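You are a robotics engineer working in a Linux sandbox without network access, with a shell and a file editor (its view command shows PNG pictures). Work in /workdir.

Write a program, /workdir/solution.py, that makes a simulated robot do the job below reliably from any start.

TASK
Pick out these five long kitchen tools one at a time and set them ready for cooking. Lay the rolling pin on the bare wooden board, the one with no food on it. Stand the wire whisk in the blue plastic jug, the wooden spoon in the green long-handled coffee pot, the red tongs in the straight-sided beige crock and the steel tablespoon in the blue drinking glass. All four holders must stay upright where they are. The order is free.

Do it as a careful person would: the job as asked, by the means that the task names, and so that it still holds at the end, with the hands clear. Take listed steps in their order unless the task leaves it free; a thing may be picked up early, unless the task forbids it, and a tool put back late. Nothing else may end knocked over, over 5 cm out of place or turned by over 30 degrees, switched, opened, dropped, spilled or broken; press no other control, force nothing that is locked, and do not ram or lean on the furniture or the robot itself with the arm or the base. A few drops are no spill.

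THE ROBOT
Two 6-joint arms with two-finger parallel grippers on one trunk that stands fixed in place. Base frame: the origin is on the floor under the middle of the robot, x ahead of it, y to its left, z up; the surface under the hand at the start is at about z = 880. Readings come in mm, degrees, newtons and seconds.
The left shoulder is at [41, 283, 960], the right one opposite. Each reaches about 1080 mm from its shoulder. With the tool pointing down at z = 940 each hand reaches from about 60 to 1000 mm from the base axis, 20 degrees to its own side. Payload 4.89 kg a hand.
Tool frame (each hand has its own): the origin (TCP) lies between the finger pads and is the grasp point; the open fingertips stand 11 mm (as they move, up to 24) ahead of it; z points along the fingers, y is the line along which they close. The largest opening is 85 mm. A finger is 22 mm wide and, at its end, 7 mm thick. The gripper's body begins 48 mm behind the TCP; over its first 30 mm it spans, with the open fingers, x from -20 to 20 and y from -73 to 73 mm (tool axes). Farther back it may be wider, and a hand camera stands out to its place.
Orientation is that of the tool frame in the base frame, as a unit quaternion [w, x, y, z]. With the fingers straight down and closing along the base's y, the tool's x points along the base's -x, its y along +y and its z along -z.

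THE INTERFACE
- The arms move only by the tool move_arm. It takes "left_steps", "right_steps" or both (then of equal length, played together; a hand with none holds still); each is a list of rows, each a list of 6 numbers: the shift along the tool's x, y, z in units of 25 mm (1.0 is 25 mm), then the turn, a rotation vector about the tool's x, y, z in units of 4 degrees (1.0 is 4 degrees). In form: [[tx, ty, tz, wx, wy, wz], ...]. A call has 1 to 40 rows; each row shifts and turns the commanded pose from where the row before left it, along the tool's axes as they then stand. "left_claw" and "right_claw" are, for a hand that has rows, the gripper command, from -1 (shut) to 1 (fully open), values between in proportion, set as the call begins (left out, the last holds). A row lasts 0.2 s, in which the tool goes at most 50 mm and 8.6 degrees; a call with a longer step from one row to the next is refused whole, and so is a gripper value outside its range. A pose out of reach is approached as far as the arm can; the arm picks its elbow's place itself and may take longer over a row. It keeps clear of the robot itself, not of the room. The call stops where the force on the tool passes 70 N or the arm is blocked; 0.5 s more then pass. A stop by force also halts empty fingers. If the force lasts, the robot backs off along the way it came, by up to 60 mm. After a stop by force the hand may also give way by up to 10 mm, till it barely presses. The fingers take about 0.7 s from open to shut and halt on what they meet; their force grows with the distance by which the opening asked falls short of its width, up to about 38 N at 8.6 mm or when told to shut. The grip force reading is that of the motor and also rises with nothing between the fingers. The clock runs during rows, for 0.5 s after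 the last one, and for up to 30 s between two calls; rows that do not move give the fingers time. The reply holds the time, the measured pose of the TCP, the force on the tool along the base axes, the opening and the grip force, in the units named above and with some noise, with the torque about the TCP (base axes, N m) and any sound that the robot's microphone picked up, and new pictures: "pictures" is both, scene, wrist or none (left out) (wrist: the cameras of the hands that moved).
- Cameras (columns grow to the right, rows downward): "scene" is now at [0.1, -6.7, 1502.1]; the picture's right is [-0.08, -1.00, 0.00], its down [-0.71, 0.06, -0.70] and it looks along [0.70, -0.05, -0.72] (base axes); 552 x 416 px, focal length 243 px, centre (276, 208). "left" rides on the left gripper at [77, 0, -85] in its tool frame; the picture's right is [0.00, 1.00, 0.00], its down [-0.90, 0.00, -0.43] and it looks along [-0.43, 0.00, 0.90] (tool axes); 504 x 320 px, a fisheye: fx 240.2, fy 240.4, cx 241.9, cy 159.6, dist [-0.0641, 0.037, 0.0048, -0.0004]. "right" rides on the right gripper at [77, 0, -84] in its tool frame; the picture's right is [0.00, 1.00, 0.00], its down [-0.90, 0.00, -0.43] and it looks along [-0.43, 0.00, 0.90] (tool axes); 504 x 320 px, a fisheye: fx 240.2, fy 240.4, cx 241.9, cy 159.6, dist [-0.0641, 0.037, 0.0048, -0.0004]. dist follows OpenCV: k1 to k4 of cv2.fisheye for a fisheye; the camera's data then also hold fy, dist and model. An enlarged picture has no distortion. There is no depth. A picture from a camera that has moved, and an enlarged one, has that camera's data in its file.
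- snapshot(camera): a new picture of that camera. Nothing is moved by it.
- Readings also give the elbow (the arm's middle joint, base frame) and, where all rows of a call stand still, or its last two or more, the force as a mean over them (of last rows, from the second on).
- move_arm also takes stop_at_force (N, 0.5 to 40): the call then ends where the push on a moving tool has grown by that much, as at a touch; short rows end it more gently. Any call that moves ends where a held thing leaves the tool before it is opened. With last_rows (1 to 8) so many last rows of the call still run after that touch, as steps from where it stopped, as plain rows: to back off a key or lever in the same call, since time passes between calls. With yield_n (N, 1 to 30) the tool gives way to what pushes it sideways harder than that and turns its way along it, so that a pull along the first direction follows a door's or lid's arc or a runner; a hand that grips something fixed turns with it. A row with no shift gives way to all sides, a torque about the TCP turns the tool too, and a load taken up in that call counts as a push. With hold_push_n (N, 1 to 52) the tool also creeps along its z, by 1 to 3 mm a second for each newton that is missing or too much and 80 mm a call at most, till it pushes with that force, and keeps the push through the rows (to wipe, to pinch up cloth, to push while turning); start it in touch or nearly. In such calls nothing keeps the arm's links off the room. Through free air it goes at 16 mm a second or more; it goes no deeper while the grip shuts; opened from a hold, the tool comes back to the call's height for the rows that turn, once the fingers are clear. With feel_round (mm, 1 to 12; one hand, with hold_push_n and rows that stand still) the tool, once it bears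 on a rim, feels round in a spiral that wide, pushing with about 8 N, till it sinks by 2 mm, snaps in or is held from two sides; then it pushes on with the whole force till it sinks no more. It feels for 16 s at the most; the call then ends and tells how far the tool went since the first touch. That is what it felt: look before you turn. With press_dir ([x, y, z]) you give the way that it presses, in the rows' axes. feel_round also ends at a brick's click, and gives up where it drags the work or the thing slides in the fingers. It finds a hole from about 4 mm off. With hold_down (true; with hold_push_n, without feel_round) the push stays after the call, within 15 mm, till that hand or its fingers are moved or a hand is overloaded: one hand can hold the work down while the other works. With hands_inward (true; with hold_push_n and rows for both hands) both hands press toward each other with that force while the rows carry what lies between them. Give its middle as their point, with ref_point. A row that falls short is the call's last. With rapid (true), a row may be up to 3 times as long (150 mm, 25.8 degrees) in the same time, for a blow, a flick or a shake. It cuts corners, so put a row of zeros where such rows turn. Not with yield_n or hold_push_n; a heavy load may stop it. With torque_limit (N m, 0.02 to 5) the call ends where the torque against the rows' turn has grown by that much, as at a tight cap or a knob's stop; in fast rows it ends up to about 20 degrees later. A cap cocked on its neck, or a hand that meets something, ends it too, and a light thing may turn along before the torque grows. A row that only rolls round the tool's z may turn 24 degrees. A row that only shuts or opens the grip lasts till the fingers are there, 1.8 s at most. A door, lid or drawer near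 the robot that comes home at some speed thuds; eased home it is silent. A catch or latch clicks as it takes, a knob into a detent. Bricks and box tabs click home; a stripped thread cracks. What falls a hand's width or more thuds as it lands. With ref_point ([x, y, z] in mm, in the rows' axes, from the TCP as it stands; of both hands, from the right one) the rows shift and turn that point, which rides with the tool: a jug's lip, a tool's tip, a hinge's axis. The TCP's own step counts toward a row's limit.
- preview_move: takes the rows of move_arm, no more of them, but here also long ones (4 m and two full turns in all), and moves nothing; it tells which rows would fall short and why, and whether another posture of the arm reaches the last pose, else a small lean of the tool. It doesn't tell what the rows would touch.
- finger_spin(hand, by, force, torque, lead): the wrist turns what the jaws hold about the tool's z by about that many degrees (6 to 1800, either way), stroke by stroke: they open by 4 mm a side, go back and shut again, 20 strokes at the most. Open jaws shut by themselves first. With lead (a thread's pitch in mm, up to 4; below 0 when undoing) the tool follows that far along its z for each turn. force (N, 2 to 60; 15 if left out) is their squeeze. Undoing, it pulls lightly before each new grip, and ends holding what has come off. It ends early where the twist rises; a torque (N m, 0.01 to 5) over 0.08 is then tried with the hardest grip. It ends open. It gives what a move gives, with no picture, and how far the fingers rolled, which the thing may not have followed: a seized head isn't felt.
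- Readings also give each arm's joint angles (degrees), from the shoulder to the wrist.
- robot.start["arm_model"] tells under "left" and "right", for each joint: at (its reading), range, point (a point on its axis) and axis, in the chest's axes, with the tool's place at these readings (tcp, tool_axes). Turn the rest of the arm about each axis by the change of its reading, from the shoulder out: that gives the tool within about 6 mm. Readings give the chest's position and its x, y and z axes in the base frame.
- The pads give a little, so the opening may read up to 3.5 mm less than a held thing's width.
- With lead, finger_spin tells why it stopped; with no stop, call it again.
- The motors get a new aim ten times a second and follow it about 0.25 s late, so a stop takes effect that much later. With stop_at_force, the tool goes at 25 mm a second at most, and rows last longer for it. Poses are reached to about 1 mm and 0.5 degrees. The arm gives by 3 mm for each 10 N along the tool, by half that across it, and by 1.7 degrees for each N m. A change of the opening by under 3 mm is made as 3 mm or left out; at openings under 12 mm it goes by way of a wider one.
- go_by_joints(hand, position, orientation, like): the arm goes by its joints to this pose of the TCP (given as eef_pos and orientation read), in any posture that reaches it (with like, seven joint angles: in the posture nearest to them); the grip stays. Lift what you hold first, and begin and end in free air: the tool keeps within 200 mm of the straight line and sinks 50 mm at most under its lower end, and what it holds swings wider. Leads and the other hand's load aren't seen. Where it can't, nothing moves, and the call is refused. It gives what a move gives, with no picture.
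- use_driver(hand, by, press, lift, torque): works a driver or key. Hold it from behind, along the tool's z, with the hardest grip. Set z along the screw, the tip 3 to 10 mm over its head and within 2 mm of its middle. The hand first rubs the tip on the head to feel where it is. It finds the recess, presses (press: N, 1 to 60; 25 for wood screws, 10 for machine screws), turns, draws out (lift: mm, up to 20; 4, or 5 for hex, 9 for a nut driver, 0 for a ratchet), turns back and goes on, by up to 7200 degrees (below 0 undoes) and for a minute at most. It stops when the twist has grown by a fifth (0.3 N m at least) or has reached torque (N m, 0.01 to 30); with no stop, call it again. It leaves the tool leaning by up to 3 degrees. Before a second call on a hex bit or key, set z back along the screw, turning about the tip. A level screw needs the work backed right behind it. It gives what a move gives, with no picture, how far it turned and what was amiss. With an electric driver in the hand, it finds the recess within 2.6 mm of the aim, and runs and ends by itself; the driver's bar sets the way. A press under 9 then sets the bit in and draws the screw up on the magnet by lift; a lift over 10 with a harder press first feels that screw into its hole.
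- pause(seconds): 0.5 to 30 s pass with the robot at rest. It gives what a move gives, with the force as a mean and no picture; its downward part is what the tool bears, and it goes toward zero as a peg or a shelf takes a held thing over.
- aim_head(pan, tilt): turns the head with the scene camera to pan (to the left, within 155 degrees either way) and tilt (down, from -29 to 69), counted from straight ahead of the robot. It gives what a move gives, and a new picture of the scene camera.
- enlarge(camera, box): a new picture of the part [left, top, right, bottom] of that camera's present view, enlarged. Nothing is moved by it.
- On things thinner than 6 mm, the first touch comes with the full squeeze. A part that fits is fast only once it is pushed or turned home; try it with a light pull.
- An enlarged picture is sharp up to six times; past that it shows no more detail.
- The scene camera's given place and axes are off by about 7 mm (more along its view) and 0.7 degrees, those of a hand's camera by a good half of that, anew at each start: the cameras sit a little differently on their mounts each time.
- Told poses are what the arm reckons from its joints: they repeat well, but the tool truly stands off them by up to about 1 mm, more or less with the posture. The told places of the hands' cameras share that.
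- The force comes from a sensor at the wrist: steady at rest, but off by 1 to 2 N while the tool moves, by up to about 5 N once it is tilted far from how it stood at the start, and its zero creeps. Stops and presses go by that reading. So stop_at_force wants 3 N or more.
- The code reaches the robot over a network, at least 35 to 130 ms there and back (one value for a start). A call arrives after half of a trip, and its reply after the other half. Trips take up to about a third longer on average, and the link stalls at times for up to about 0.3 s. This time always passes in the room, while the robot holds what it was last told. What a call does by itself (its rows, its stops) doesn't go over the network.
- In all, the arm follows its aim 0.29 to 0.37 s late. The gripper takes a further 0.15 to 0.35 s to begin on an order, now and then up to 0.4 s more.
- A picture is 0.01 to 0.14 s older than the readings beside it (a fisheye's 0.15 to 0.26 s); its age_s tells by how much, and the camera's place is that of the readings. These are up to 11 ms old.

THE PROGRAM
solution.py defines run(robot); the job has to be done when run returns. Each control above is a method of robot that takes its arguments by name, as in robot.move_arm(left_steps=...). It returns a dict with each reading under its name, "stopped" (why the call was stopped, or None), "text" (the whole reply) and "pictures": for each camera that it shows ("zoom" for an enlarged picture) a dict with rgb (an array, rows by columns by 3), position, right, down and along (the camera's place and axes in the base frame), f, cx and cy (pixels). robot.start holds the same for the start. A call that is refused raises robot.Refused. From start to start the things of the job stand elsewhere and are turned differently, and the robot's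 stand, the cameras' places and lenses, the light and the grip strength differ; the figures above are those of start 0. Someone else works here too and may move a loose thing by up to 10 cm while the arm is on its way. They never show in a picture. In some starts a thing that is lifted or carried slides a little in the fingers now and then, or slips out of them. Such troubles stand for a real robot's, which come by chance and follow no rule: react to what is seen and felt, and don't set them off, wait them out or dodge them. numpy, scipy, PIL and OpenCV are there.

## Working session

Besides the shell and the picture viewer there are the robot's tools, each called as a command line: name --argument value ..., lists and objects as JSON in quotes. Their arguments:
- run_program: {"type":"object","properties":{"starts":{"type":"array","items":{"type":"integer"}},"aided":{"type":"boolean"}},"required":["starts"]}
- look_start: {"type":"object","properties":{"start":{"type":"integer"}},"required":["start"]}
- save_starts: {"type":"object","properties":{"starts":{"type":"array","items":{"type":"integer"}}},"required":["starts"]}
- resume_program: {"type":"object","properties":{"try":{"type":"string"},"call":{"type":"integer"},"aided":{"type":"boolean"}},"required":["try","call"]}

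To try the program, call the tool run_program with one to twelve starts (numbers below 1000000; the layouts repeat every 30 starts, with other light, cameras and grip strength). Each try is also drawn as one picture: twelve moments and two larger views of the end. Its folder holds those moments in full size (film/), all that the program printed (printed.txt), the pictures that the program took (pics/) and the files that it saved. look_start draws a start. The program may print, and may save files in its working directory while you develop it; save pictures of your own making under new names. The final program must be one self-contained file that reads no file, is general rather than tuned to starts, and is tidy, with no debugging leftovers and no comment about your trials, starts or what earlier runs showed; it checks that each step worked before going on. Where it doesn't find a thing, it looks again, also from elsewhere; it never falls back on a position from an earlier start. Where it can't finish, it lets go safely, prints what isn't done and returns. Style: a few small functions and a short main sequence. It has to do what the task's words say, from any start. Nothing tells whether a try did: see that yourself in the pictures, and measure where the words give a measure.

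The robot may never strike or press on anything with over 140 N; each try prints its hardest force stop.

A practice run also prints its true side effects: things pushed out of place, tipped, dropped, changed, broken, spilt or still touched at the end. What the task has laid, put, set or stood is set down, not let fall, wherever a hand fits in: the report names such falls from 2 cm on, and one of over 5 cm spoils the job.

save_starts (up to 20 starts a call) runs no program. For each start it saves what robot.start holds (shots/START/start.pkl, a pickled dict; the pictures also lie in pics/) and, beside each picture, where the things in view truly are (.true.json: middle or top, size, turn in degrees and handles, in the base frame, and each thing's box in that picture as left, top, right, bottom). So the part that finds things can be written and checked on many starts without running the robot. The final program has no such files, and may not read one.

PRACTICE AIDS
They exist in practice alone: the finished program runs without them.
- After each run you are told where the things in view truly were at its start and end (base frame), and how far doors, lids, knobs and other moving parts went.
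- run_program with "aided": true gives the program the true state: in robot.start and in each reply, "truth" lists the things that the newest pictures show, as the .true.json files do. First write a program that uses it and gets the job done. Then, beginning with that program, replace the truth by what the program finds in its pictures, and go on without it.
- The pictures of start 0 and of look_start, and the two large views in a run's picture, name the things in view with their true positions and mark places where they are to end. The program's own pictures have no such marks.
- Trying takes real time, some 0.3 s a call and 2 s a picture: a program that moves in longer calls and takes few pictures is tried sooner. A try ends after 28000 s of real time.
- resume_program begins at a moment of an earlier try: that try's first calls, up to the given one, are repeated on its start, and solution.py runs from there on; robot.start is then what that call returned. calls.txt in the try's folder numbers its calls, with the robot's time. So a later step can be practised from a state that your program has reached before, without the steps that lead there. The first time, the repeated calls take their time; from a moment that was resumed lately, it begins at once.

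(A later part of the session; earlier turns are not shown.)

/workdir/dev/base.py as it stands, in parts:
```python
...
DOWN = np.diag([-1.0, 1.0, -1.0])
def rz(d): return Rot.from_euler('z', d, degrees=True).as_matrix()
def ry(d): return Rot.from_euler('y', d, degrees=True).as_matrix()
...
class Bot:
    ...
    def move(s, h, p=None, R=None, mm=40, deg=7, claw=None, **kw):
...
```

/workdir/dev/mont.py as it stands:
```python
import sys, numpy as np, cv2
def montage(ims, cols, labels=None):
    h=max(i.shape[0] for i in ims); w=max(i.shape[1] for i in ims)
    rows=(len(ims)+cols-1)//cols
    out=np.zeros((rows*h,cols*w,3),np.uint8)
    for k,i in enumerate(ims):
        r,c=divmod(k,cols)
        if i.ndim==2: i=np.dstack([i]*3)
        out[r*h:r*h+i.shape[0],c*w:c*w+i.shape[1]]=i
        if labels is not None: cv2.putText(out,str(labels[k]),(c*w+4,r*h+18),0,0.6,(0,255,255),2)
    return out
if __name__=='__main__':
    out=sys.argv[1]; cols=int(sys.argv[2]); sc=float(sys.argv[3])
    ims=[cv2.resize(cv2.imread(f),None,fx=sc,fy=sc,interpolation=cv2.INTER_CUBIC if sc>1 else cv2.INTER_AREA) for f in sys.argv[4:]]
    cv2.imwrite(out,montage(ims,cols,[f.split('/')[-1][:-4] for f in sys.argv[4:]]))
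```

run_program --starts '[0]' --aided true

```text
start 0: the program ran to its end; ended at 25 s after 17 calls; force stops 0; side effects: none; picture: runs/004_start0/film.png
truly, at the start (base frame, mm): rolling pin middle [615.0, 70.0, 915.0], turned 180.0 degrees; bread board middle [547.0, -506.0, 886.0], turned -76.0 degrees; tablespoon middle [567.0, -279.0, 883.0], turned 113.0 degrees; tumbler top [964.0, 49.0, 890.0], turned 100.0 degrees; tongs middle [654.0, -16.0, 905.0], turned 177.0 degrees; laban crock top [800.0, -180.0, 886.0], turned 90.0 degrees; whisk middle [650.0, 145.0, 911.0], turned 180.0 degrees; jug top [690.0, 370.0, 884.0], turned 90.0 degrees; wooden spoon middle [650.0, 1.0, 892.0], turned -179.0 degrees; rakweh top [514.0, 540.0, 884.0], turned -80.0 degrees; measuring jug middle [690.0, 395.0, 945.0], turned 90.0 degrees; round baking tray middle [650.0, 70.0, 894.0], turned 90.0 degrees; coffee pot middle [525.0, 472.0, 955.0], turned -80.0 degrees; yoghurt crock middle [800.0, -180.0, 933.0], turned 90.0 degrees; orange half middle [773.0, -325.0, 915.0], turned 90.0 degrees; dough ball middle [820.0, 325.0, 909.0], turned 90.0 degrees
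truly, at the end (base frame, mm): rolling pin middle [615.0, 70.0, 915.0], turned 180.0 degrees; bread board middle [547.0, -506.0, 886.0], turned -76.0 degrees; tablespoon middle [567.0, -279.0, 883.0], turned 113.0 degrees; tumbler top [964.0, 49.0, 890.0], turned 100.0 degrees; tongs middle [654.0, -16.0, 905.0], turned 177.0 degrees; whisk middle [650.0, 145.0, 911.0], turned 180.0 degrees; jug top [690.0, 370.0, 884.0], turned 90.0 degrees; wooden spoon middle [650.0, 1.0, 892.0], turned -179.0 degrees; rakweh top [514.0, 540.0, 884.0], turned -80.0 degrees; measuring jug middle [690.0, 395.0, 945.0], turned 90.0 degrees; coffee pot middle [525.0, 472.0, 955.0], turned -80.0 degrees; round baking tray middle [650.0, 70.0, 894.0], turned 90.0 degrees; yoghurt crock middle [800.0, -180.0, 933.0], turned 90.0 degrees; dough ball middle [820.0, 325.0, 909.0], turned 90.0 degrees; dough ball middle [820.0, 400.0, 909.0], turned 90.0 degrees; orange half middle [773.0, -325.0, 915.0], turned 90.0 degrees
.45 times; it has an f, cx and cy of its own', 'truth', 'pictures']
[0, 100, 276, 280] {'position': array([ 1.0000e-01, -6.7000e+00,  1.5021e+03]), 'right': array([-0.0784, -0.9969,  0.    ]), 'down': array([-0.7142,  0.0561, -0.6977]), 'along': array([ 0.6955, -0.0547, -0.7164]), 'f': 486.5, 'cx': 552.0, 'cy': 244.0, 'age_s': 0.04, 'rgb': (416, 552, 3)} ['stopped', 'text', '2.00 times; it has an f, cx and cy of its own', 'truth', 'pictures']
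[276, 100, 552, 280] {'position': array([ 1.0000e-01, -6.8000e+00,  1.5021e+03]), 'right': array([-0.0784, -0.9969,  0.    ]), 'down': array([-0.7142,  0.0562, -0.6977]), 'along': array([ 0.6955, -0.0546, -0.7164]), 'f': 486.5, 'cx': 0.0, 'cy': 244.0, 'age_s': 0.033, 'rgb': (416, 552, 3)} ['stopped', 'text', '2.00 times; it has an f, cx and cy of its own', 'truth', 'pictures']
[0, 0, 504, 320] {'position': array([ 623. ,   20.3, 1182.3]), 'right': array([-9.0e-04,  1.0e+00, -5.1e-03]), 'down': array([0.9047, 0.0029, 0.4262]), 'along': array([ 0.4262, -0.0043, -0.9046]), 'f': 117.5, 'cx': 251.8, 'cy': 251.8, 'age_s': 0.241, 'rgb': (504, 504, 3)}
[140, 20, 340, 240] {'position': array([ 622.9,   20.2, 1182.3]), 'right': array([-9.0e-04,  1.0e+00, -4.6e-03]), 'down': array([0.9045, 0.0027, 0.4265]), 'along': array([ 0.4265, -0.0038, -0.9045]), 'f': 453.9, 'cx': 257.1, 'cy': 332.0, 'age_s': 0.234, 'rgb': (504, 504, 3)}
[200, 100, 284, 160] {'position': array([ 622.8,   20.1, 1182.5]), 'right': array([-9.0e-04,  1.0e+00, -4.2e-03]), 'down': array([0.9044, 0.0026, 0.4269]), 'along': array([ 0.4269, -0.0035, -0.9043]), 'f': 1387.9, 'cx': 251.4, 'cy': 429.4, 'age_s': 0.251, 'rgb': (504, 504, 3)}
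5.78 times; it has an f, cx and cy of its own
time: 24.8
left_eef_pos: [480.9, 300.3, 1150.3]
left_orientation: [0.002, 0.0, 0.865, -0.501]
left_ft_force: [-1.2, -1.9, 0.4]
left_moment: [0.16, -0.05, 0.11]
left_grip_width: 85.2
left_grip_force: 0.1
left_joint angles: [-30.3, -7.6, 0.0, 104.2, 55.4, 41.3, -49.6]
left_elbow: [15.0, 385.0, 1381.2]
right_eef_pos: [481.7, -100.4, 1150.4]
right_orientation: [0.004, 0.0, 1.0, -0.002]
right_ft_force: [0.2, -0.2, -0.2]
right_moment: [0.04, 0.02, -0.01]
right_grip_width: 85.2
right_grip_force: 0.0
right_joint angles: [22.7, 2.5, 0.0, 86.4, 89.3, 90.3, 22.6]
right_elbow: [74.9, -406.0, 1385.0]
left joints allow a turn about the tool's z of: [120.0, -220.0]
chest position: [0.2, 0.1, 959.8]
chest axes: [[1.0, 0.0, -0.0001], [0.0, 1.0, -0.0001], [0.0001, 0.0001, 1.0]]
head pan, tilt: [-4.5, 45.8]
```

```bash
cd /workdir; ls runs/004_start0 runs/004_start0/pics; head -c 1500 runs/004_start0/printed.txt; cat runs/004_start0/calls.txt | cut -c1-150; python3 dev/mont.py view/a.png 2 1.5 $(ls runs/004_start0/pics/*zoom*.png | head -4)
```

```text
runs/004_start0:
calls.txt
film
film.png
pics
printed.txt
solution.py

runs/004_start0/pics:
000_left.json
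000_left.png
000_right.json
000_right.png
000_scene.json
000_scene.png
002_scene.json
002_scene.png
003_zoom.json
003_zoom.png
004_zoom.json
004_zoom.png
005_zoom.json
005_zoom.png
006_zoom.json
006_zoom.png
007_zoom.json
007_zoom.png
008_zoom.json
008_zoom.png
009_right.json
009_right.png
009_scene.json
009_scene.png
010_zoom.json
010_zoom.png
011_zoom.json
011_zoom.png
012_zoom.json
012_zoom.png
016_left.json
016_left.png
018_left.json
018_left.png
018_scene.json
018_scene.png
['stopped', 'text', 'time', 'left_eef_pos', 'left_orientation', 'left_ft_force', 'left_moment', 'left_grip_width', 'left_grip_force', 'left_joint angles', 'left_elbow', 'right_eef_pos', 'right_orientation', 'right_ft_force', 'right_moment', 'right_grip_width', 'right_grip_force', 'right_joint angles', 'right_elbow', 'chest position', 'chest axes', 'head pan, tilt', 'truth', 'pictures', 'arm_model'] ['Refused', 'start']
time: 6.1
left_eef_pos: [349.1, 559.5, 1299.7]
left_orientation: [0.0, 0.0, 1.0, 0.0]
left_ft_force: [-0.2, -0.5, -0.2]
left_moment: [0.05, -0.03, 0.02]
left_grip_width: 85.2
left_grip_force: 0.1
left_joint angles: [-50.5, -21.2, 0.0, 82.9, 61.7, 90.0, -50.5]
left_elbow: [-32.1, 296.9, 1356.0]
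right_eef_pos: [350.4, -559.9, 1299.7]
right_orientation: [0.001, 0.0, 1.0, 0.001]
right_ft_force: [0.0, -0.2, 0.0]
right_moment: [0.03, 0.0, 0.01]
right_grip_width: 85.2
right_grip_force: 0.1
right_joint angles: [-50.4, -21.1, 0.0, 82.9, 61.8, 89.8, -50.4]
right_elbow: [-31.9, -298.1, 1356.9]
right joints allow a turn about the tool's z of: [220.0, -120.0]
chest position: [0.1, 0.0, 959.8]
chest axes: [[1.0, -0.0001, 0.0], [0.0001, 1.0, 0.0], [0.0, 0.0, 1.0]]
head pan, tilt: [-4.5, 45.8]
[180, 150, 300, 260] {'position': array([ 2.0000e-01, -6.9000e+00,  1.5021e+03]), 'right': array([-7.840e-02, -9.969e-01, -1.000e-04]), 'down': array([-0.7142,  0.0562, -0.6976]), 'along': array([ 0.6955, -0.0546, -0.7165]), 'f': 920.0, 'cx': 412.1, 'cy': 219.3, 'age_s': 0.056, 'rgb': (41 2.9 s move_arm
2 6.1 s move_arm
3 6.1 s enlarge
4 6.2 s enlarge
5 6.3 s enlarge
6 6.3 s enlarge
7 6.4 s enlarge
8 6.5 s enlarge
9 10.8 s move_arm
10 10.9 s enlarge
11 10.9 s enlarge
12 11.0 s enlarge
13 15.3 s move_arm
14 17.9 s move_arm
15 18.8 s move_arm
16 22.2 s move_arm
17 24.8 s move_arm
```

View /workdir/view/a.png

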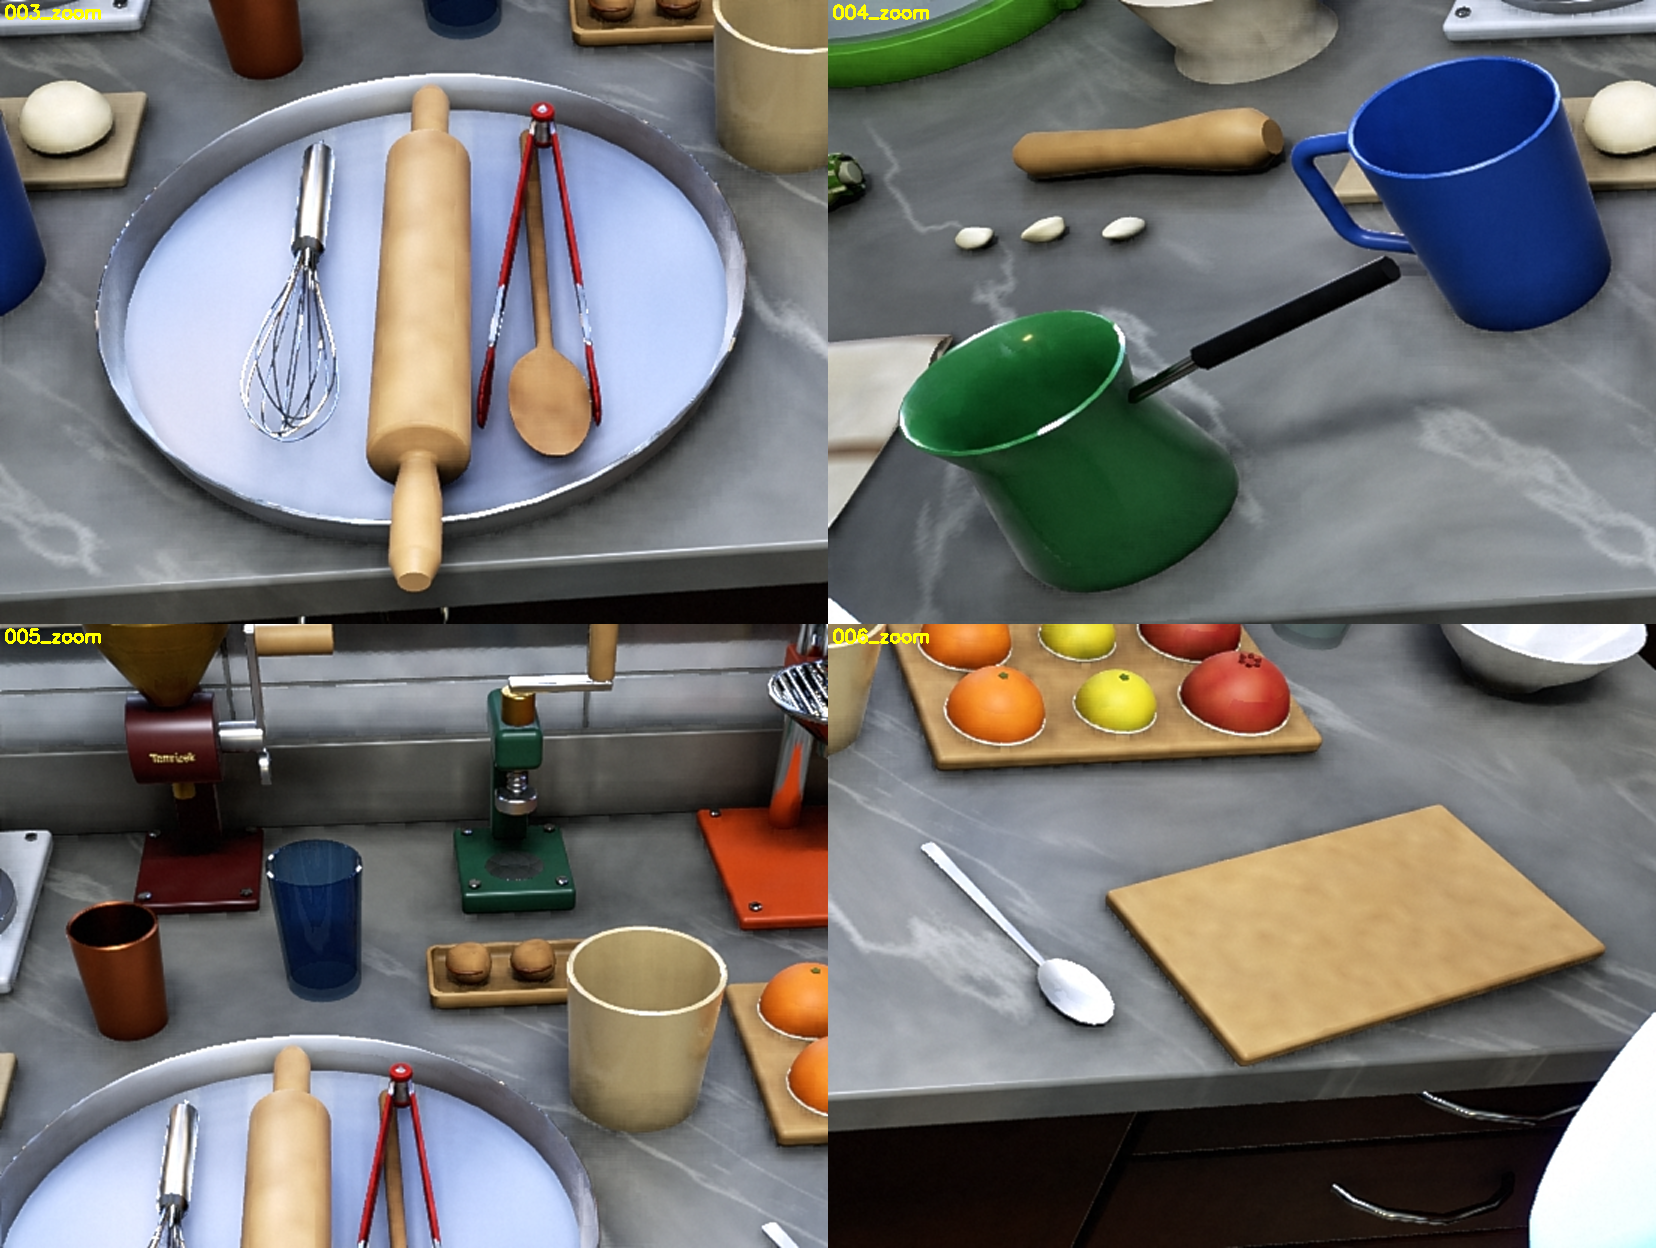

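```bash
cd /workdir; P=runs/004_start0/pics; python3 dev/mont.py view/a.png 3 1.1 $P/009_right.png $P/010_zoom.png $P/011_zoom.png $P/012_zoom.png $P/018_left.png $P/018_scene.png; tail -c 2500 runs/004_start0/printed.txt | head -30 | cut -c1-300; ls runs/004_start0/film
```

```text
.45 times; it has an f, cx and cy of its own', 'truth', 'pictures']
[0, 100, 276, 280] {'position': array([ 1.0000e-01, -6.7000e+00,  1.5021e+03]), 'right': array([-0.0784, -0.9969,  0.    ]), 'down': array([-0.7142,  0.0561, -0.6977]), 'along': array([ 0.6955, -0.0547, -0.7164]), 'f': 486.5, 'cx': 552.0, 'cy': 244.0, 'age_s': 0.04, 'rgb': (416, 552, 3)} ['stopped',
[276, 100, 552, 280] {'position': array([ 1.0000e-01, -6.8000e+00,  1.5021e+03]), 'right': array([-0.0784, -0.9969,  0.    ]), 'down': array([-0.7142,  0.0562, -0.6977]), 'along': array([ 0.6955, -0.0546, -0.7164]), 'f': 486.5, 'cx': 0.0, 'cy': 244.0, 'age_s': 0.033, 'rgb': (416, 552, 3)} ['stopped'
[0, 0, 504, 320] {'position': array([ 623. ,   20.3, 1182.3]), 'right': array([-9.0e-04,  1.0e+00, -5.1e-03]), 'down': array([0.9047, 0.0029, 0.4262]), 'along': array([ 0.4262, -0.0043, -0.9046]), 'f': 117.5, 'cx': 251.8, 'cy': 251.8, 'age_s': 0.241, 'rgb': (504, 504, 3)}
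[140, 20, 340, 240] {'position': array([ 622.9,   20.2, 1182.3]), 'right': array([-9.0e-04,  1.0e+00, -4.6e-03]), 'down': array([0.9045, 0.0027, 0.4265]), 'along': array([ 0.4265, -0.0038, -0.9045]), 'f': 453.9, 'cx': 257.1, 'cy': 332.0, 'age_s': 0.234, 'rgb': (504, 504, 3)}
[200, 100, 284, 160] {'position': array([ 622.8,   20.1, 1182.5]), 'right': array([-9.0e-04,  1.0e+00, -4.2e-03]), 'down': array([0.9044, 0.0026, 0.4269]), 'along': array([ 0.4269, -0.0035, -0.9043]), 'f': 1387.9, 'cx': 251.4, 'cy': 429.4, 'age_s': 0.251, 'rgb': (504, 504, 3)}
5.78 times; it has an f, cx and cy of its own
time: 24.8
left_eef_pos: [480.9, 300.3, 1150.3]
left_orientation: [0.002, 0.0, 0.865, -0.501]
left_ft_force: [-1.2, -1.9, 0.4]
left_moment: [0.16, -0.05, 0.11]
left_grip_width: 85.2
left_grip_force: 0.1
left_joint angles: [-30.3, -7.6, 0.0, 104.2, 55.4, 41.3, -49.6]
left_elbow: [15.0, 385.0, 1381.2]
right_eef_pos: [481.7, -100.4, 1150.4]
right_orientation: [0.004, 0.0, 1.0, -0.002]
right_ft_force: [0.2, -0.2, -0.2]
right_moment: [0.04, 0.02, -0.01]
right_grip_width: 85.2
right_grip_force: 0.0
right_joint angles: [22.7, 2.5, 0.0, 86.4, 89.3, 90.3, 22.6]
right_elbow: [74.9, -406.0, 1385.0]
left joints allow a turn about the tool's z of: [120.0, -220.0]
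chest position: [0.2, 0.1, 959.8]
chest axes: [[1.0, 0.0, -0.0001], [0.0, 1.0, -0.0001], [0.0001, 0.0001, 1.0]]
head pan, tilt: [-4.5, 45.8]
00_0s.png
01_0s.png
02_6s.png
03_6s.png
04_11s.png
05_11s.png
06_18s.png
07_18s.png
08_25s.png
09_25s.png
10_25s.png
11_25s.png
```

View /workdir/view/a.png

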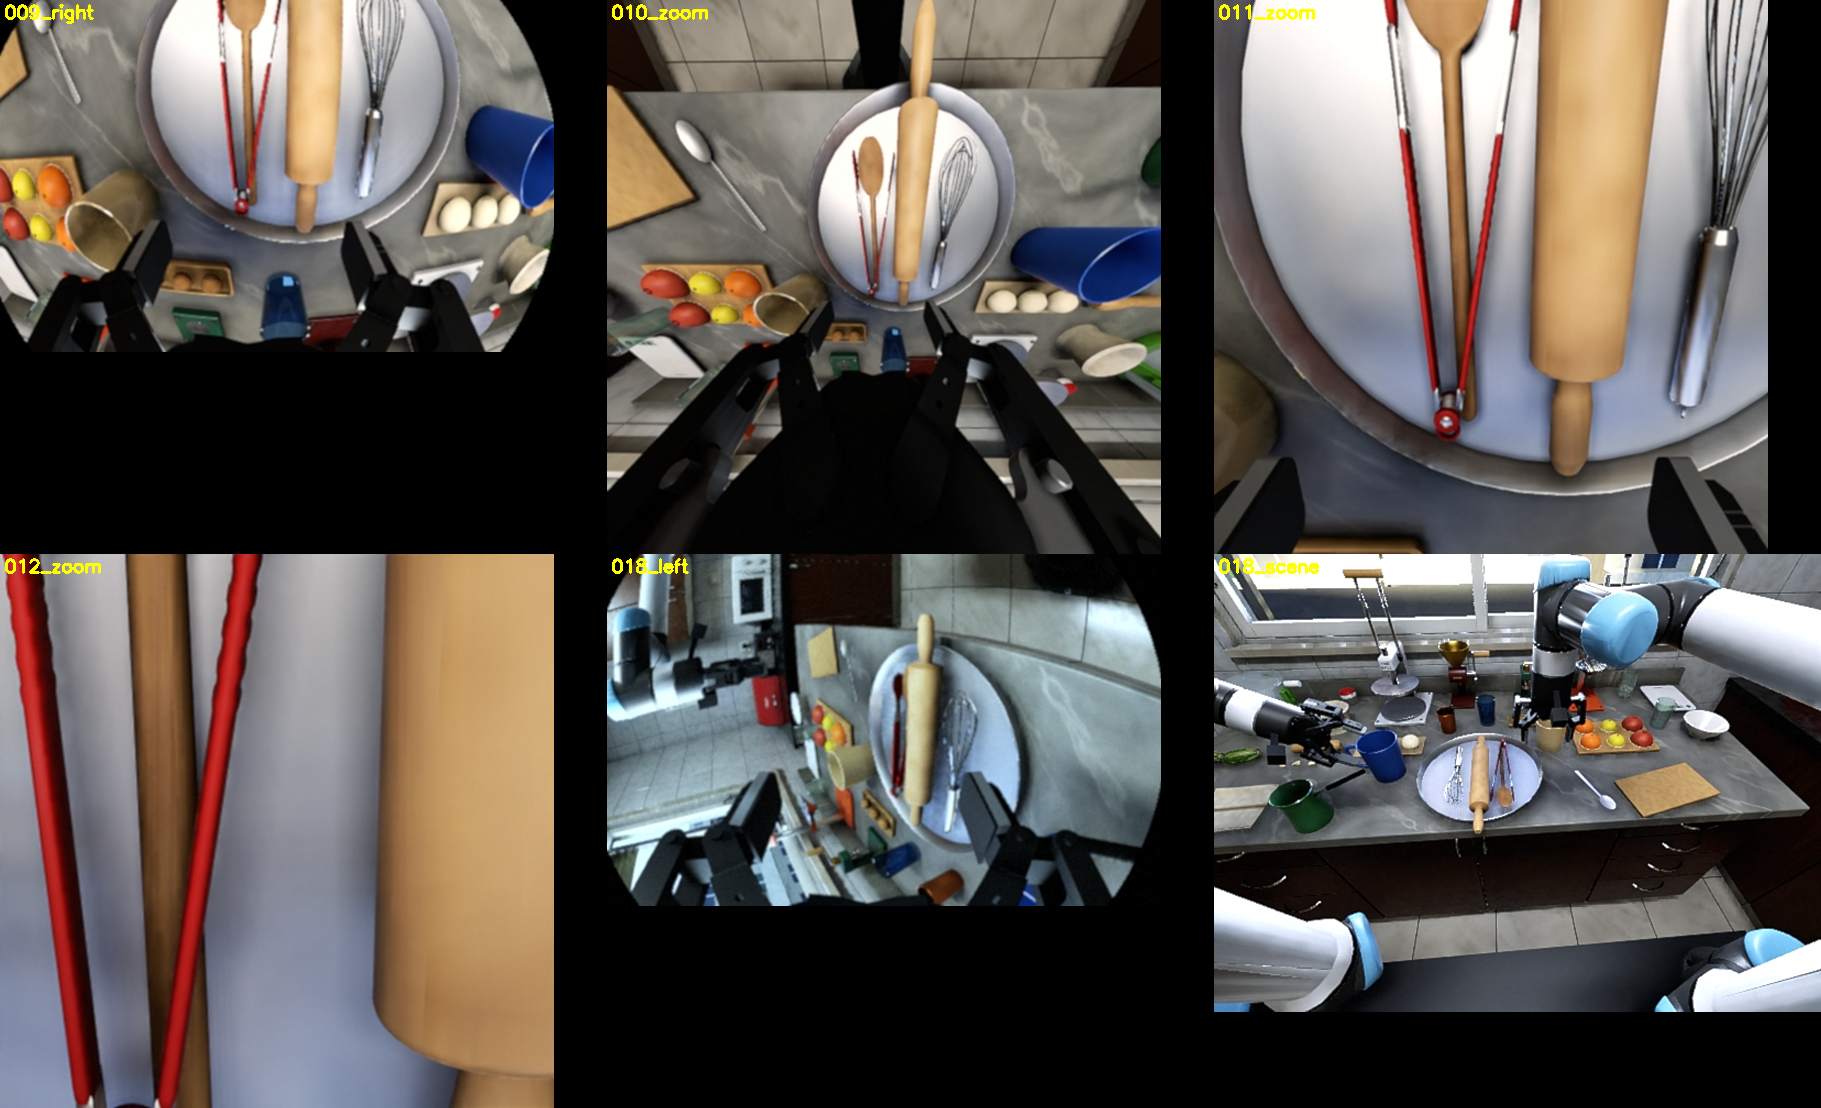

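View /workdir/runs/004_start0/film.png

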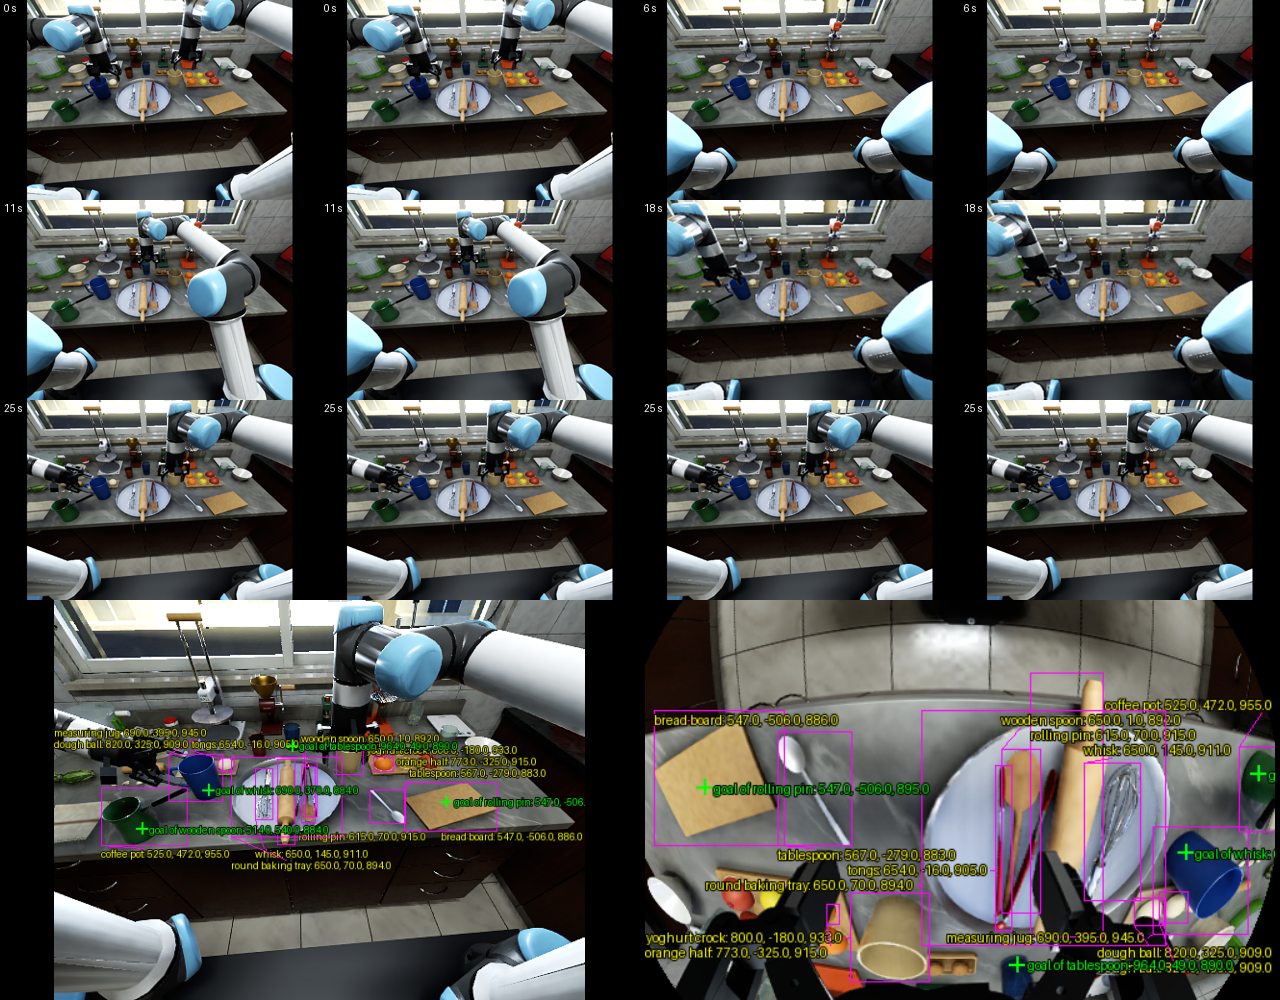

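```bash
cd /workdir; cat >> dev/base.py <<'EOF'
CAM = np.array([77.0, 0, -85.0])
def hand_R(yaw, pitch):
    """pitch>0: fingers point towards azimuth yaw, camera underneath"""
    return rz(yaw) @ ry(-pitch) @ DOWN
def aim(b, h, target, dist, yaw, off_vertical):
    R = hand_R(yaw, off_vertical - 25.5)
    along = R @ np.array([-0.43, 0, 0.903])
    b.move(h, np.array(target) - along * dist - R @ CAM, R)
    b.last = b.r.pause(seconds=0.6)
def zoom(b, h, half):
    return b.r.enlarge(camera=h, box=[242 - half, 160 - half, 242 + half, 160 + half])['pictures']['zoom']
def truth(r):
    t = r['truth']
    t = t['things'] if isinstance(t, dict) else t
    return {x['name']: x for x in t}
EOF
cat dev/base.py > solution.py; cat >> solution.py <<'EOF'
def run(robot):
    b = Bot(robot)
    print(str(robot.start['truth'])[:300])
    b.move('left', [350, 560, 1300], DOWN)
    h = 'right'
    aim(b, h, [650, 0, 900], 330, 0, 0); zoom(b, h, 110)
    aim(b, h, [650, 145, 900], 330, 0, 0); zoom(b, h, 110)
    aim(b, h, [615, 70, 900], 380, 0, 0); zoom(b, h, 130)
    aim(b, h, [567, -279, 883], 300, 23, 0); zoom(b, h, 80)
    aim(b, h, [800, -180, 985], 300, 0, 0); zoom(b, h, 60)
    aim(b, h, [964, 49, 990], 300, 0, 15); zoom(b, h, 60)
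    aim(b, h, [964, 49, 935], 330, 0, 65); zoom(b, h, 60)
    aim(b, h, [800, -180, 935], 330, 0, 70); zoom(b, h, 60)
    aim(b, h, [567, -279, 883], 300, 113, 65); zoom(b, h, 80)
    aim(b, h, [650, 0, 900], 330, 90, 60); zoom(b, h, 110)
    b.move(h, [400, -400, 1250], DOWN)
    b.move(h, [350, -560, 1300], DOWN)
    h = 'left'
    aim(b, h, [690, 370, 1010], 300, 0, 0); zoom(b, h, 80)
    aim(b, h, [514, 540, 990], 300, 0, 0); zoom(b, h, 80)
    aim(b, h, [514, 540, 990], 330, 0, 30)
    aim(b, h, [514, 540, 940], 300, 0, 70); zoom(b, h, 80)
    aim(b, h, [690, 370, 1100], 330, 0, 50)
    aim(b, h, [690, 370, 945], 330, 0, 65); zoom(b, h, 80)
    aim(b, h, [690, 370, 1100], 330, 0, 30)
EOF
```

```text
(no output)
```

run_program --starts '[0]' --aided true

```text
start 0: the program ran to its end; ended at 62 s after 51 calls; force stops 0; side effects: none; picture: runs/005_start0/film.png
truly, at the start (base frame, mm): rolling pin middle [615.0, 70.0, 915.0], turned 180.0 degrees; bread board middle [547.0, -506.0, 886.0], turned -76.0 degrees; tablespoon middle [567.0, -279.0, 883.0], turned 113.0 degrees; tumbler top [964.0, 49.0, 890.0], turned 100.0 degrees; tongs middle [654.0, -16.0, 905.0], turned 177.0 degrees; laban crock top [800.0, -180.0, 886.0], turned 90.0 degrees; whisk middle [650.0, 145.0, 911.0], turned 180.0 degrees; jug top [690.0, 370.0, 884.0], turned 90.0 degrees; wooden spoon middle [650.0, 1.0, 892.0], turned -179.0 degrees; rakweh top [514.0, 540.0, 884.0], turned -80.0 degrees; measuring jug middle [690.0, 395.0, 945.0], turned 90.0 degrees; round baking tray middle [650.0, 70.0, 894.0], turned 90.0 degrees; coffee pot middle [525.0, 472.0, 955.0], turned -80.0 degrees; yoghurt crock middle [800.0, -180.0, 933.0], turned 90.0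 degrees; orange half middle [773.0, -325.0, 915.0], turned 90.0 degrees; dough ball middle [820.0, 325.0, 909.0], turned 90.0 degrees
truly, at the end (base frame, mm): rolling pin middle [615.0, 70.0, 915.0], turned 180.0 degrees; bread board middle [547.0, -506.0, 886.0], turned -76.0 degrees; tablespoon middle [567.0, -279.0, 883.0], turned 113.0 degrees; tumbler top [964.0, 49.0, 890.0], turned 100.0 degrees; tongs middle [654.0, -16.0, 905.0], turned 177.0 degrees; laban crock top [800.0, -180.0, 886.0], turned 90.0 degrees; whisk middle [650.0, 145.0, 911.0], turned 180.0 degrees; jug top [690.0, 370.0, 884.0], turned 90.0 degrees; wooden spoon middle [650.0, 1.0, 892.0], turned -179.0 degrees; rakweh top [514.0, 540.0, 884.0], turned -80.0 degrees; coffee pot middle [525.0, 472.0, 955.0], turned -80.0 degrees; measuring jug middle [690.0, 395.0, 945.0], turned 90.0 degrees; dough cloth middle [569.0, 792.0, 883.0], its own corners [[478.0, 871.0, 881.0], [478.0, 864.0, 883.0], [483.0, 864.0, 884.0], [489.0, 868.0, 886.0]], 27% lying open; garlic clove middle [751.0, 647.0, 886.0], turned 154.0 degrees
[{'name': 'rolling pin', 'centre': [615.0, 70.0, 915.0], 'size': [420.0, 55.0, 55.0], 'yaw': 180.0, 'tilt': 2, 'foot_top_z': [882.0, 949.0], 'handles': [[785.0, 70.0, 910.0], [445.0, 70.0, 920.0]]}, {'name': 'bread board', 'centre': [547.0, -506.0, 886.0], 'size': [280.0, 150.0, 12.0], 'yaw': -76.0,
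```

```bash
cd /workdir; cat > dev/pics.py <<'EOF'
import json, glob, numpy as np, cv2
def load(f):
    f=f[:-4] if f.endswith('.png') else f
    p=json.load(open(f+'.json'))
    p={k:(np.array(v) if isinstance(v,list) else v) for k,v in p.items()}
    p['rgb']=cv2.imread(f+'.png')[...,::-1].copy()
    return p
def project(p,X):
    d=np.asarray(X,float)-p['position']
    z=d@p['along']
    return np.stack([p['cx']+p['f']*(d@p['right'])/z, p['cy']+p['f']*(d@p['down'])/z],-1)
def ortho(p,o,ex,ey,w,h,res):
    u=(np.arange(int(w/res))*res-w/2); v=(np.arange(int(h/res))*res-h/2)
    X=np.array(o,float)+u[None,:,None]*np.array(ex,float)+v[:,None,None]*np.array(ey,float)
    m=project(p,X).astype(np.float32)-0.5
    return cv2.remap(p['rgb'],m[...,0],m[...,1],cv2.INTER_CUBIC)
def grid(im,w,h,res,step=20):
    im=np.ascontiguousarray(im[...,::-1])
    ov=im.copy()
    for x in range(-int(w/2//step)*step,int(w/2)+1,step):
        c=int((x+w/2)/res); cv2.line(ov,(c,0),(c,im.shape[0]),(0,255,0) if x%100 else (0,255,255),1); cv2.putText(im,str(x),(c+1,10),0,0.33,(255,0,255),1);cv2.putText(ov,str(x),(c+1,10),0,0.33,(255,0,255),1)
    for y in range(-int(h/2//step)*step,int(h/2)+1,step):
        c=int((y+h/2)/res); cv2.line(ov,(0,c),(im.shape[1],c),(0,255,0) if y%100 else (0,255,255),1)
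    return cv2.addWeighted(im,0.7,ov,0.3,0)
EOF
python3 - <<'EOF'
import sys; sys.path.insert(0,'dev')
from pics import *; from mont import montage
F=sorted(glob.glob('runs/005_start0/pics/*zoom.png')); print(F)
P=[load(f) for f in F]
ims=[]
c,s=np.cos(np.radians(23)),np.sin(np.radians(23))
ims.append(grid(ortho(P[0],[650,0,905],[1,0,0],[0,-1,0],340,110,.25),340,110,.25))
ims.append(grid(ortho(P[1],[650,145,903],[1,0,0],[0,-1,0],340,80,.25),340,80,.25))
ims.append(grid(ortho(P[2],[615,70,915],[1,0,0],[0,-1,0],440,80,.33),440,80,.33))
ims.append(grid(ortho(P[3],[567,-279,884],[c,s,0],[s,-c,0],220,50,.165),220,50,.165))
ims.append(grid(ortho(P[8],[567,-279,883],[c,s,0],[0,0,-1],220,50,.165),220,50,.165))
ims.append(grid(ortho(P[9],[650,0,900],[1,0,0],[0,0,-1],340,80,.25),340,80,.25))
W=max(i.shape[1] for i in ims)
cv2.imwrite('view/a.png',np.vstack([np.pad(i,((0,4),(0,W-i.shape[1]),(0,0))) for i in ims]))
EOF
```

```text
['runs/005_start0/pics/005_zoom.png', 'runs/005_start0/pics/008_zoom.png', 'runs/005_start0/pics/012_zoom.png', 'runs/005_start0/pics/015_zoom.png', 'runs/005_start0/pics/019_zoom.png', 'runs/005_start0/pics/022_zoom.png', 'runs/005_start0/pics/026_zoom.png', 'runs/005_start0/pics/029_zoom.png', 'runs/005_start0/pics/033_zoom.png', 'runs/005_start0/pics/036_zoom.png', 'runs/005_start0/pics/043_zoom.png', 'runs/005_start0/pics/046_zoom.png', 'runs/005_start0/pics/052_zoom.png', 'runs/005_start0/pics/058_zoom.png']
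```

View /workdir/view/a.png

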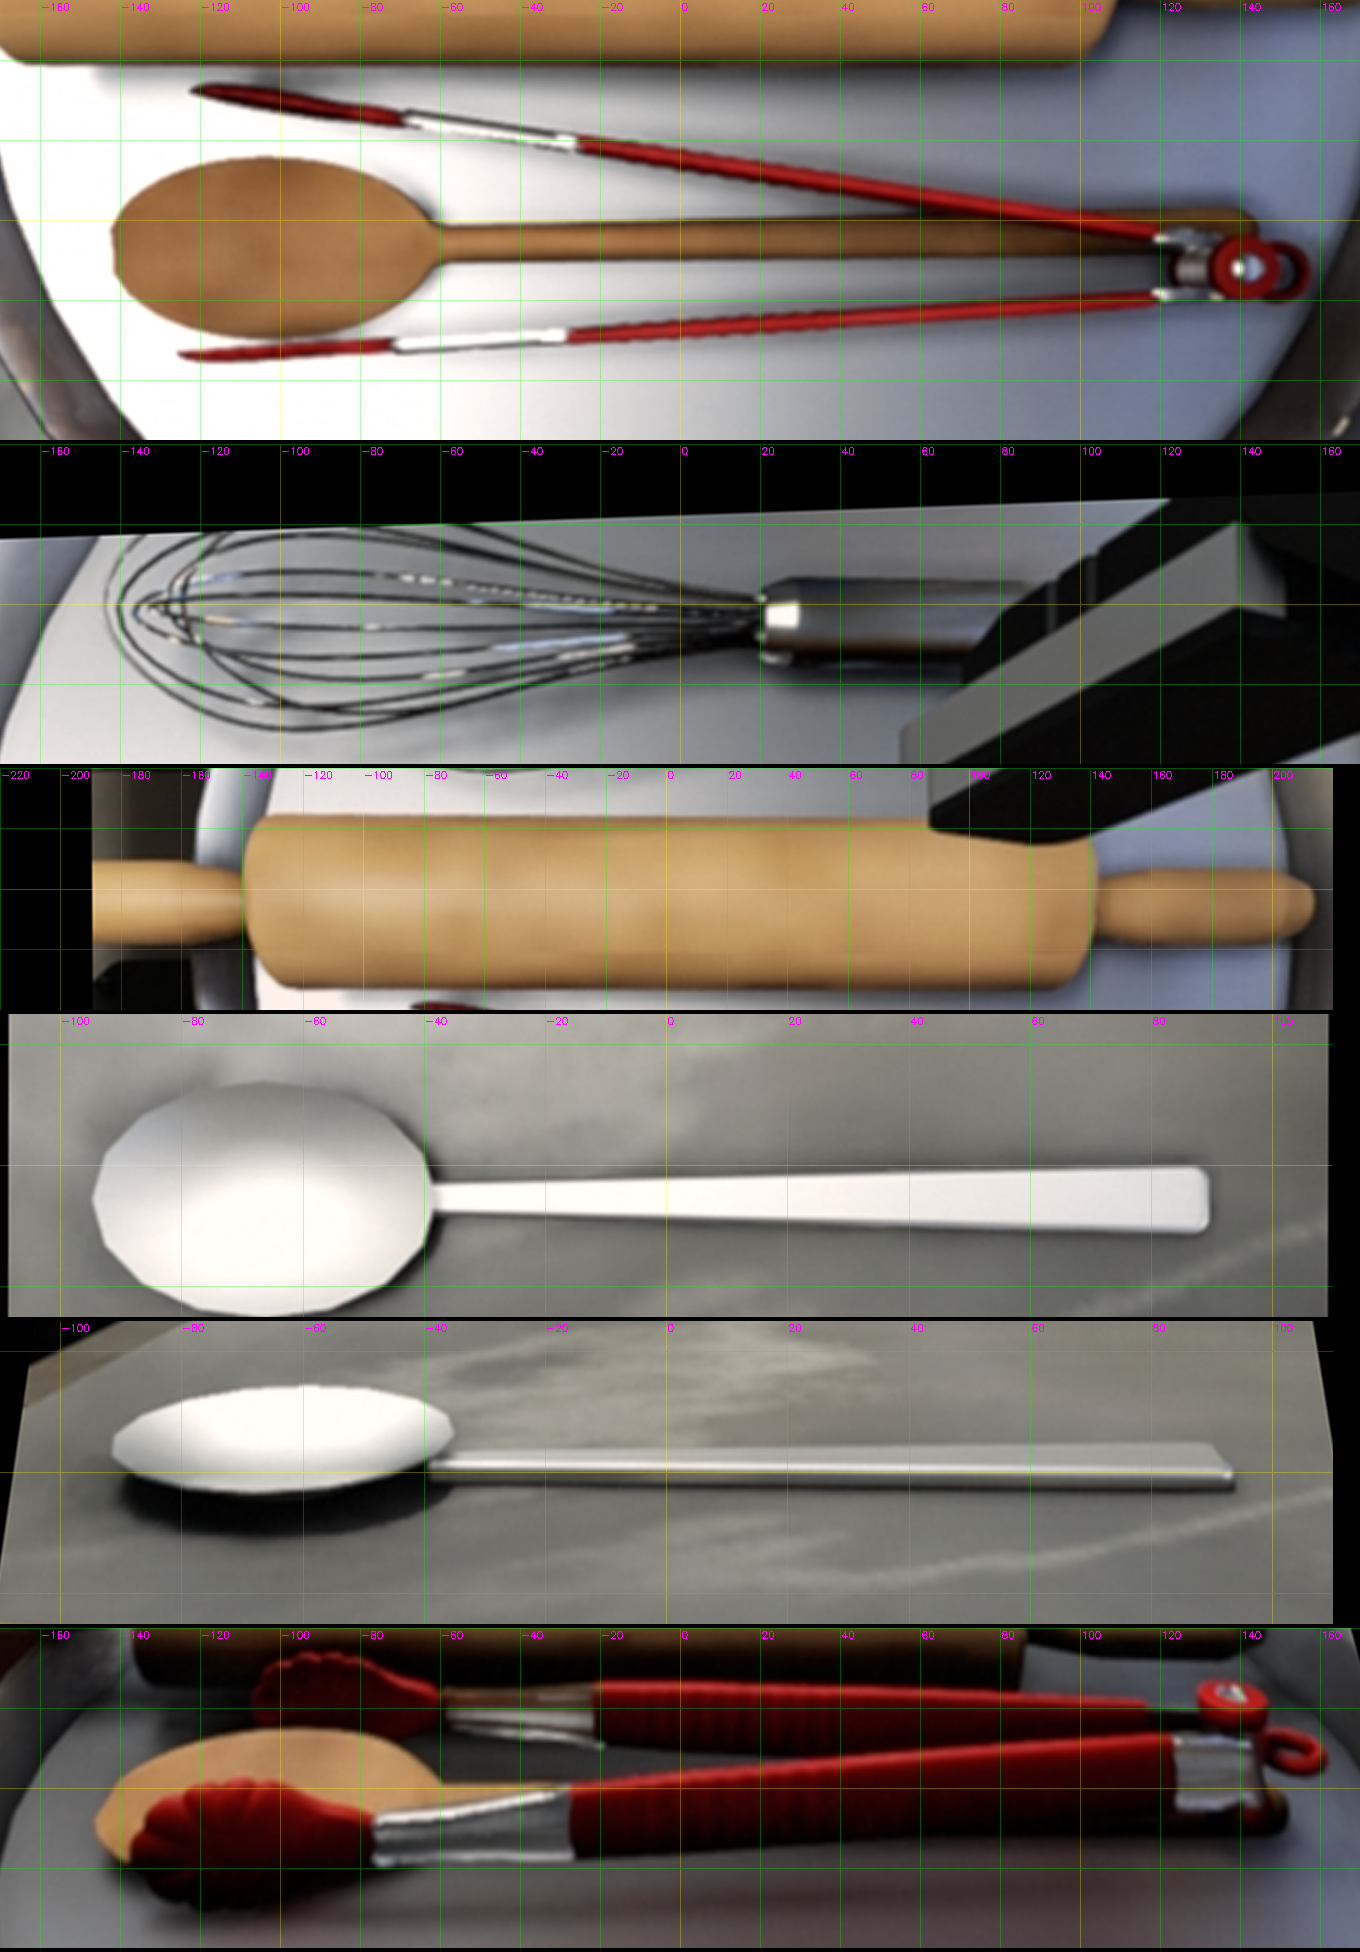

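```bash
cd /workdir; python3 - <<'EOF'
import sys; sys.path.insert(0,'dev')
from pics import *; from mont import montage
F=sorted(glob.glob('runs/005_start0/pics/*zoom.png'))
P=[load(f) for f in F]
for p in P: print(p['position'],p['along'])
ims=[]
W=160;r=.4
for k,o in ((4,[800,-180,985]),(5,[964,49,990]),(10,[690,370,1010]),(11,[514,540,990])):
    ims.append(grid(ortho(P[k],o,[1,0,0],[0,-1,0],W,W,r),W,W,r,10*2))
for k,o in ((7,[800,-180,940]),(6,[964,49,940]),(13,[690,370,940]),(12,[514,540,940])):
    ims.append(grid(ortho(P[k],o,[0,-1,0],[0,0,-1],W,W,r),W,W,r))
cv2.imwrite('view/a.png',montage(ims,4))
EOF
sed -n 1,14p runs/005_start0/calls.txt
```

```text
[ 624.6  -21.7 1234.8] [ 0.0585  0.0041 -0.9983]
[ 623.5  -17.7 1233.7] [ 0.0599  0.0049 -0.9982]
[ 622.3  -16.  1234.2] [ 0.0606  0.0054 -0.9981]
[ 566.5 -278.2 1182.1] [-0.0015  0.001  -1.    ]
[ 691.7 -225.2 1236.9] [ 5.3e-03 -8.0e-04 -1.0e+00]
[ 692.2 -223.7 1236.8] [ 0.0085  0.0057 -1.    ]
[ 665.9   49.7 1074.7] [ 9.070e-01 -2.000e-04 -4.211e-01]
[ 491.  -179.8 1047. ] [ 0.9386  0.0023 -0.3448]
[ 673.  -528.7 1008.9] [-0.3504  0.8374 -0.4195]
[ 649.3 -285.7 1064.5] [-0.0047  0.8657 -0.5005]
[ 669.9  379.6 1313. ] [ 0.022   0.0033 -0.9997]
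[ 513.9  539.6 1290.3] [ 0.0015  0.0034 -1.    ]
[ 233.4  539.  1042.7] [ 0.9411  0.0048 -0.3381]
[ 267.1  510.1 1088.6] [ 0.9197  0.007  -0.3926]
1 2.9 s move_arm
2 5.2 s move_arm
3 6.3 s pause
4 6.4 s enlarge
5 7.3 s move_arm
6 8.5 s pause
7 8.6 s enlarge
8 9.5 s move_arm
9 10.7 s pause
10 10.7 s enlarge
11 13.0 s move_arm
12 14.2 s pause
13 14.2 s enlarge
14 15.9 s move_arm
```

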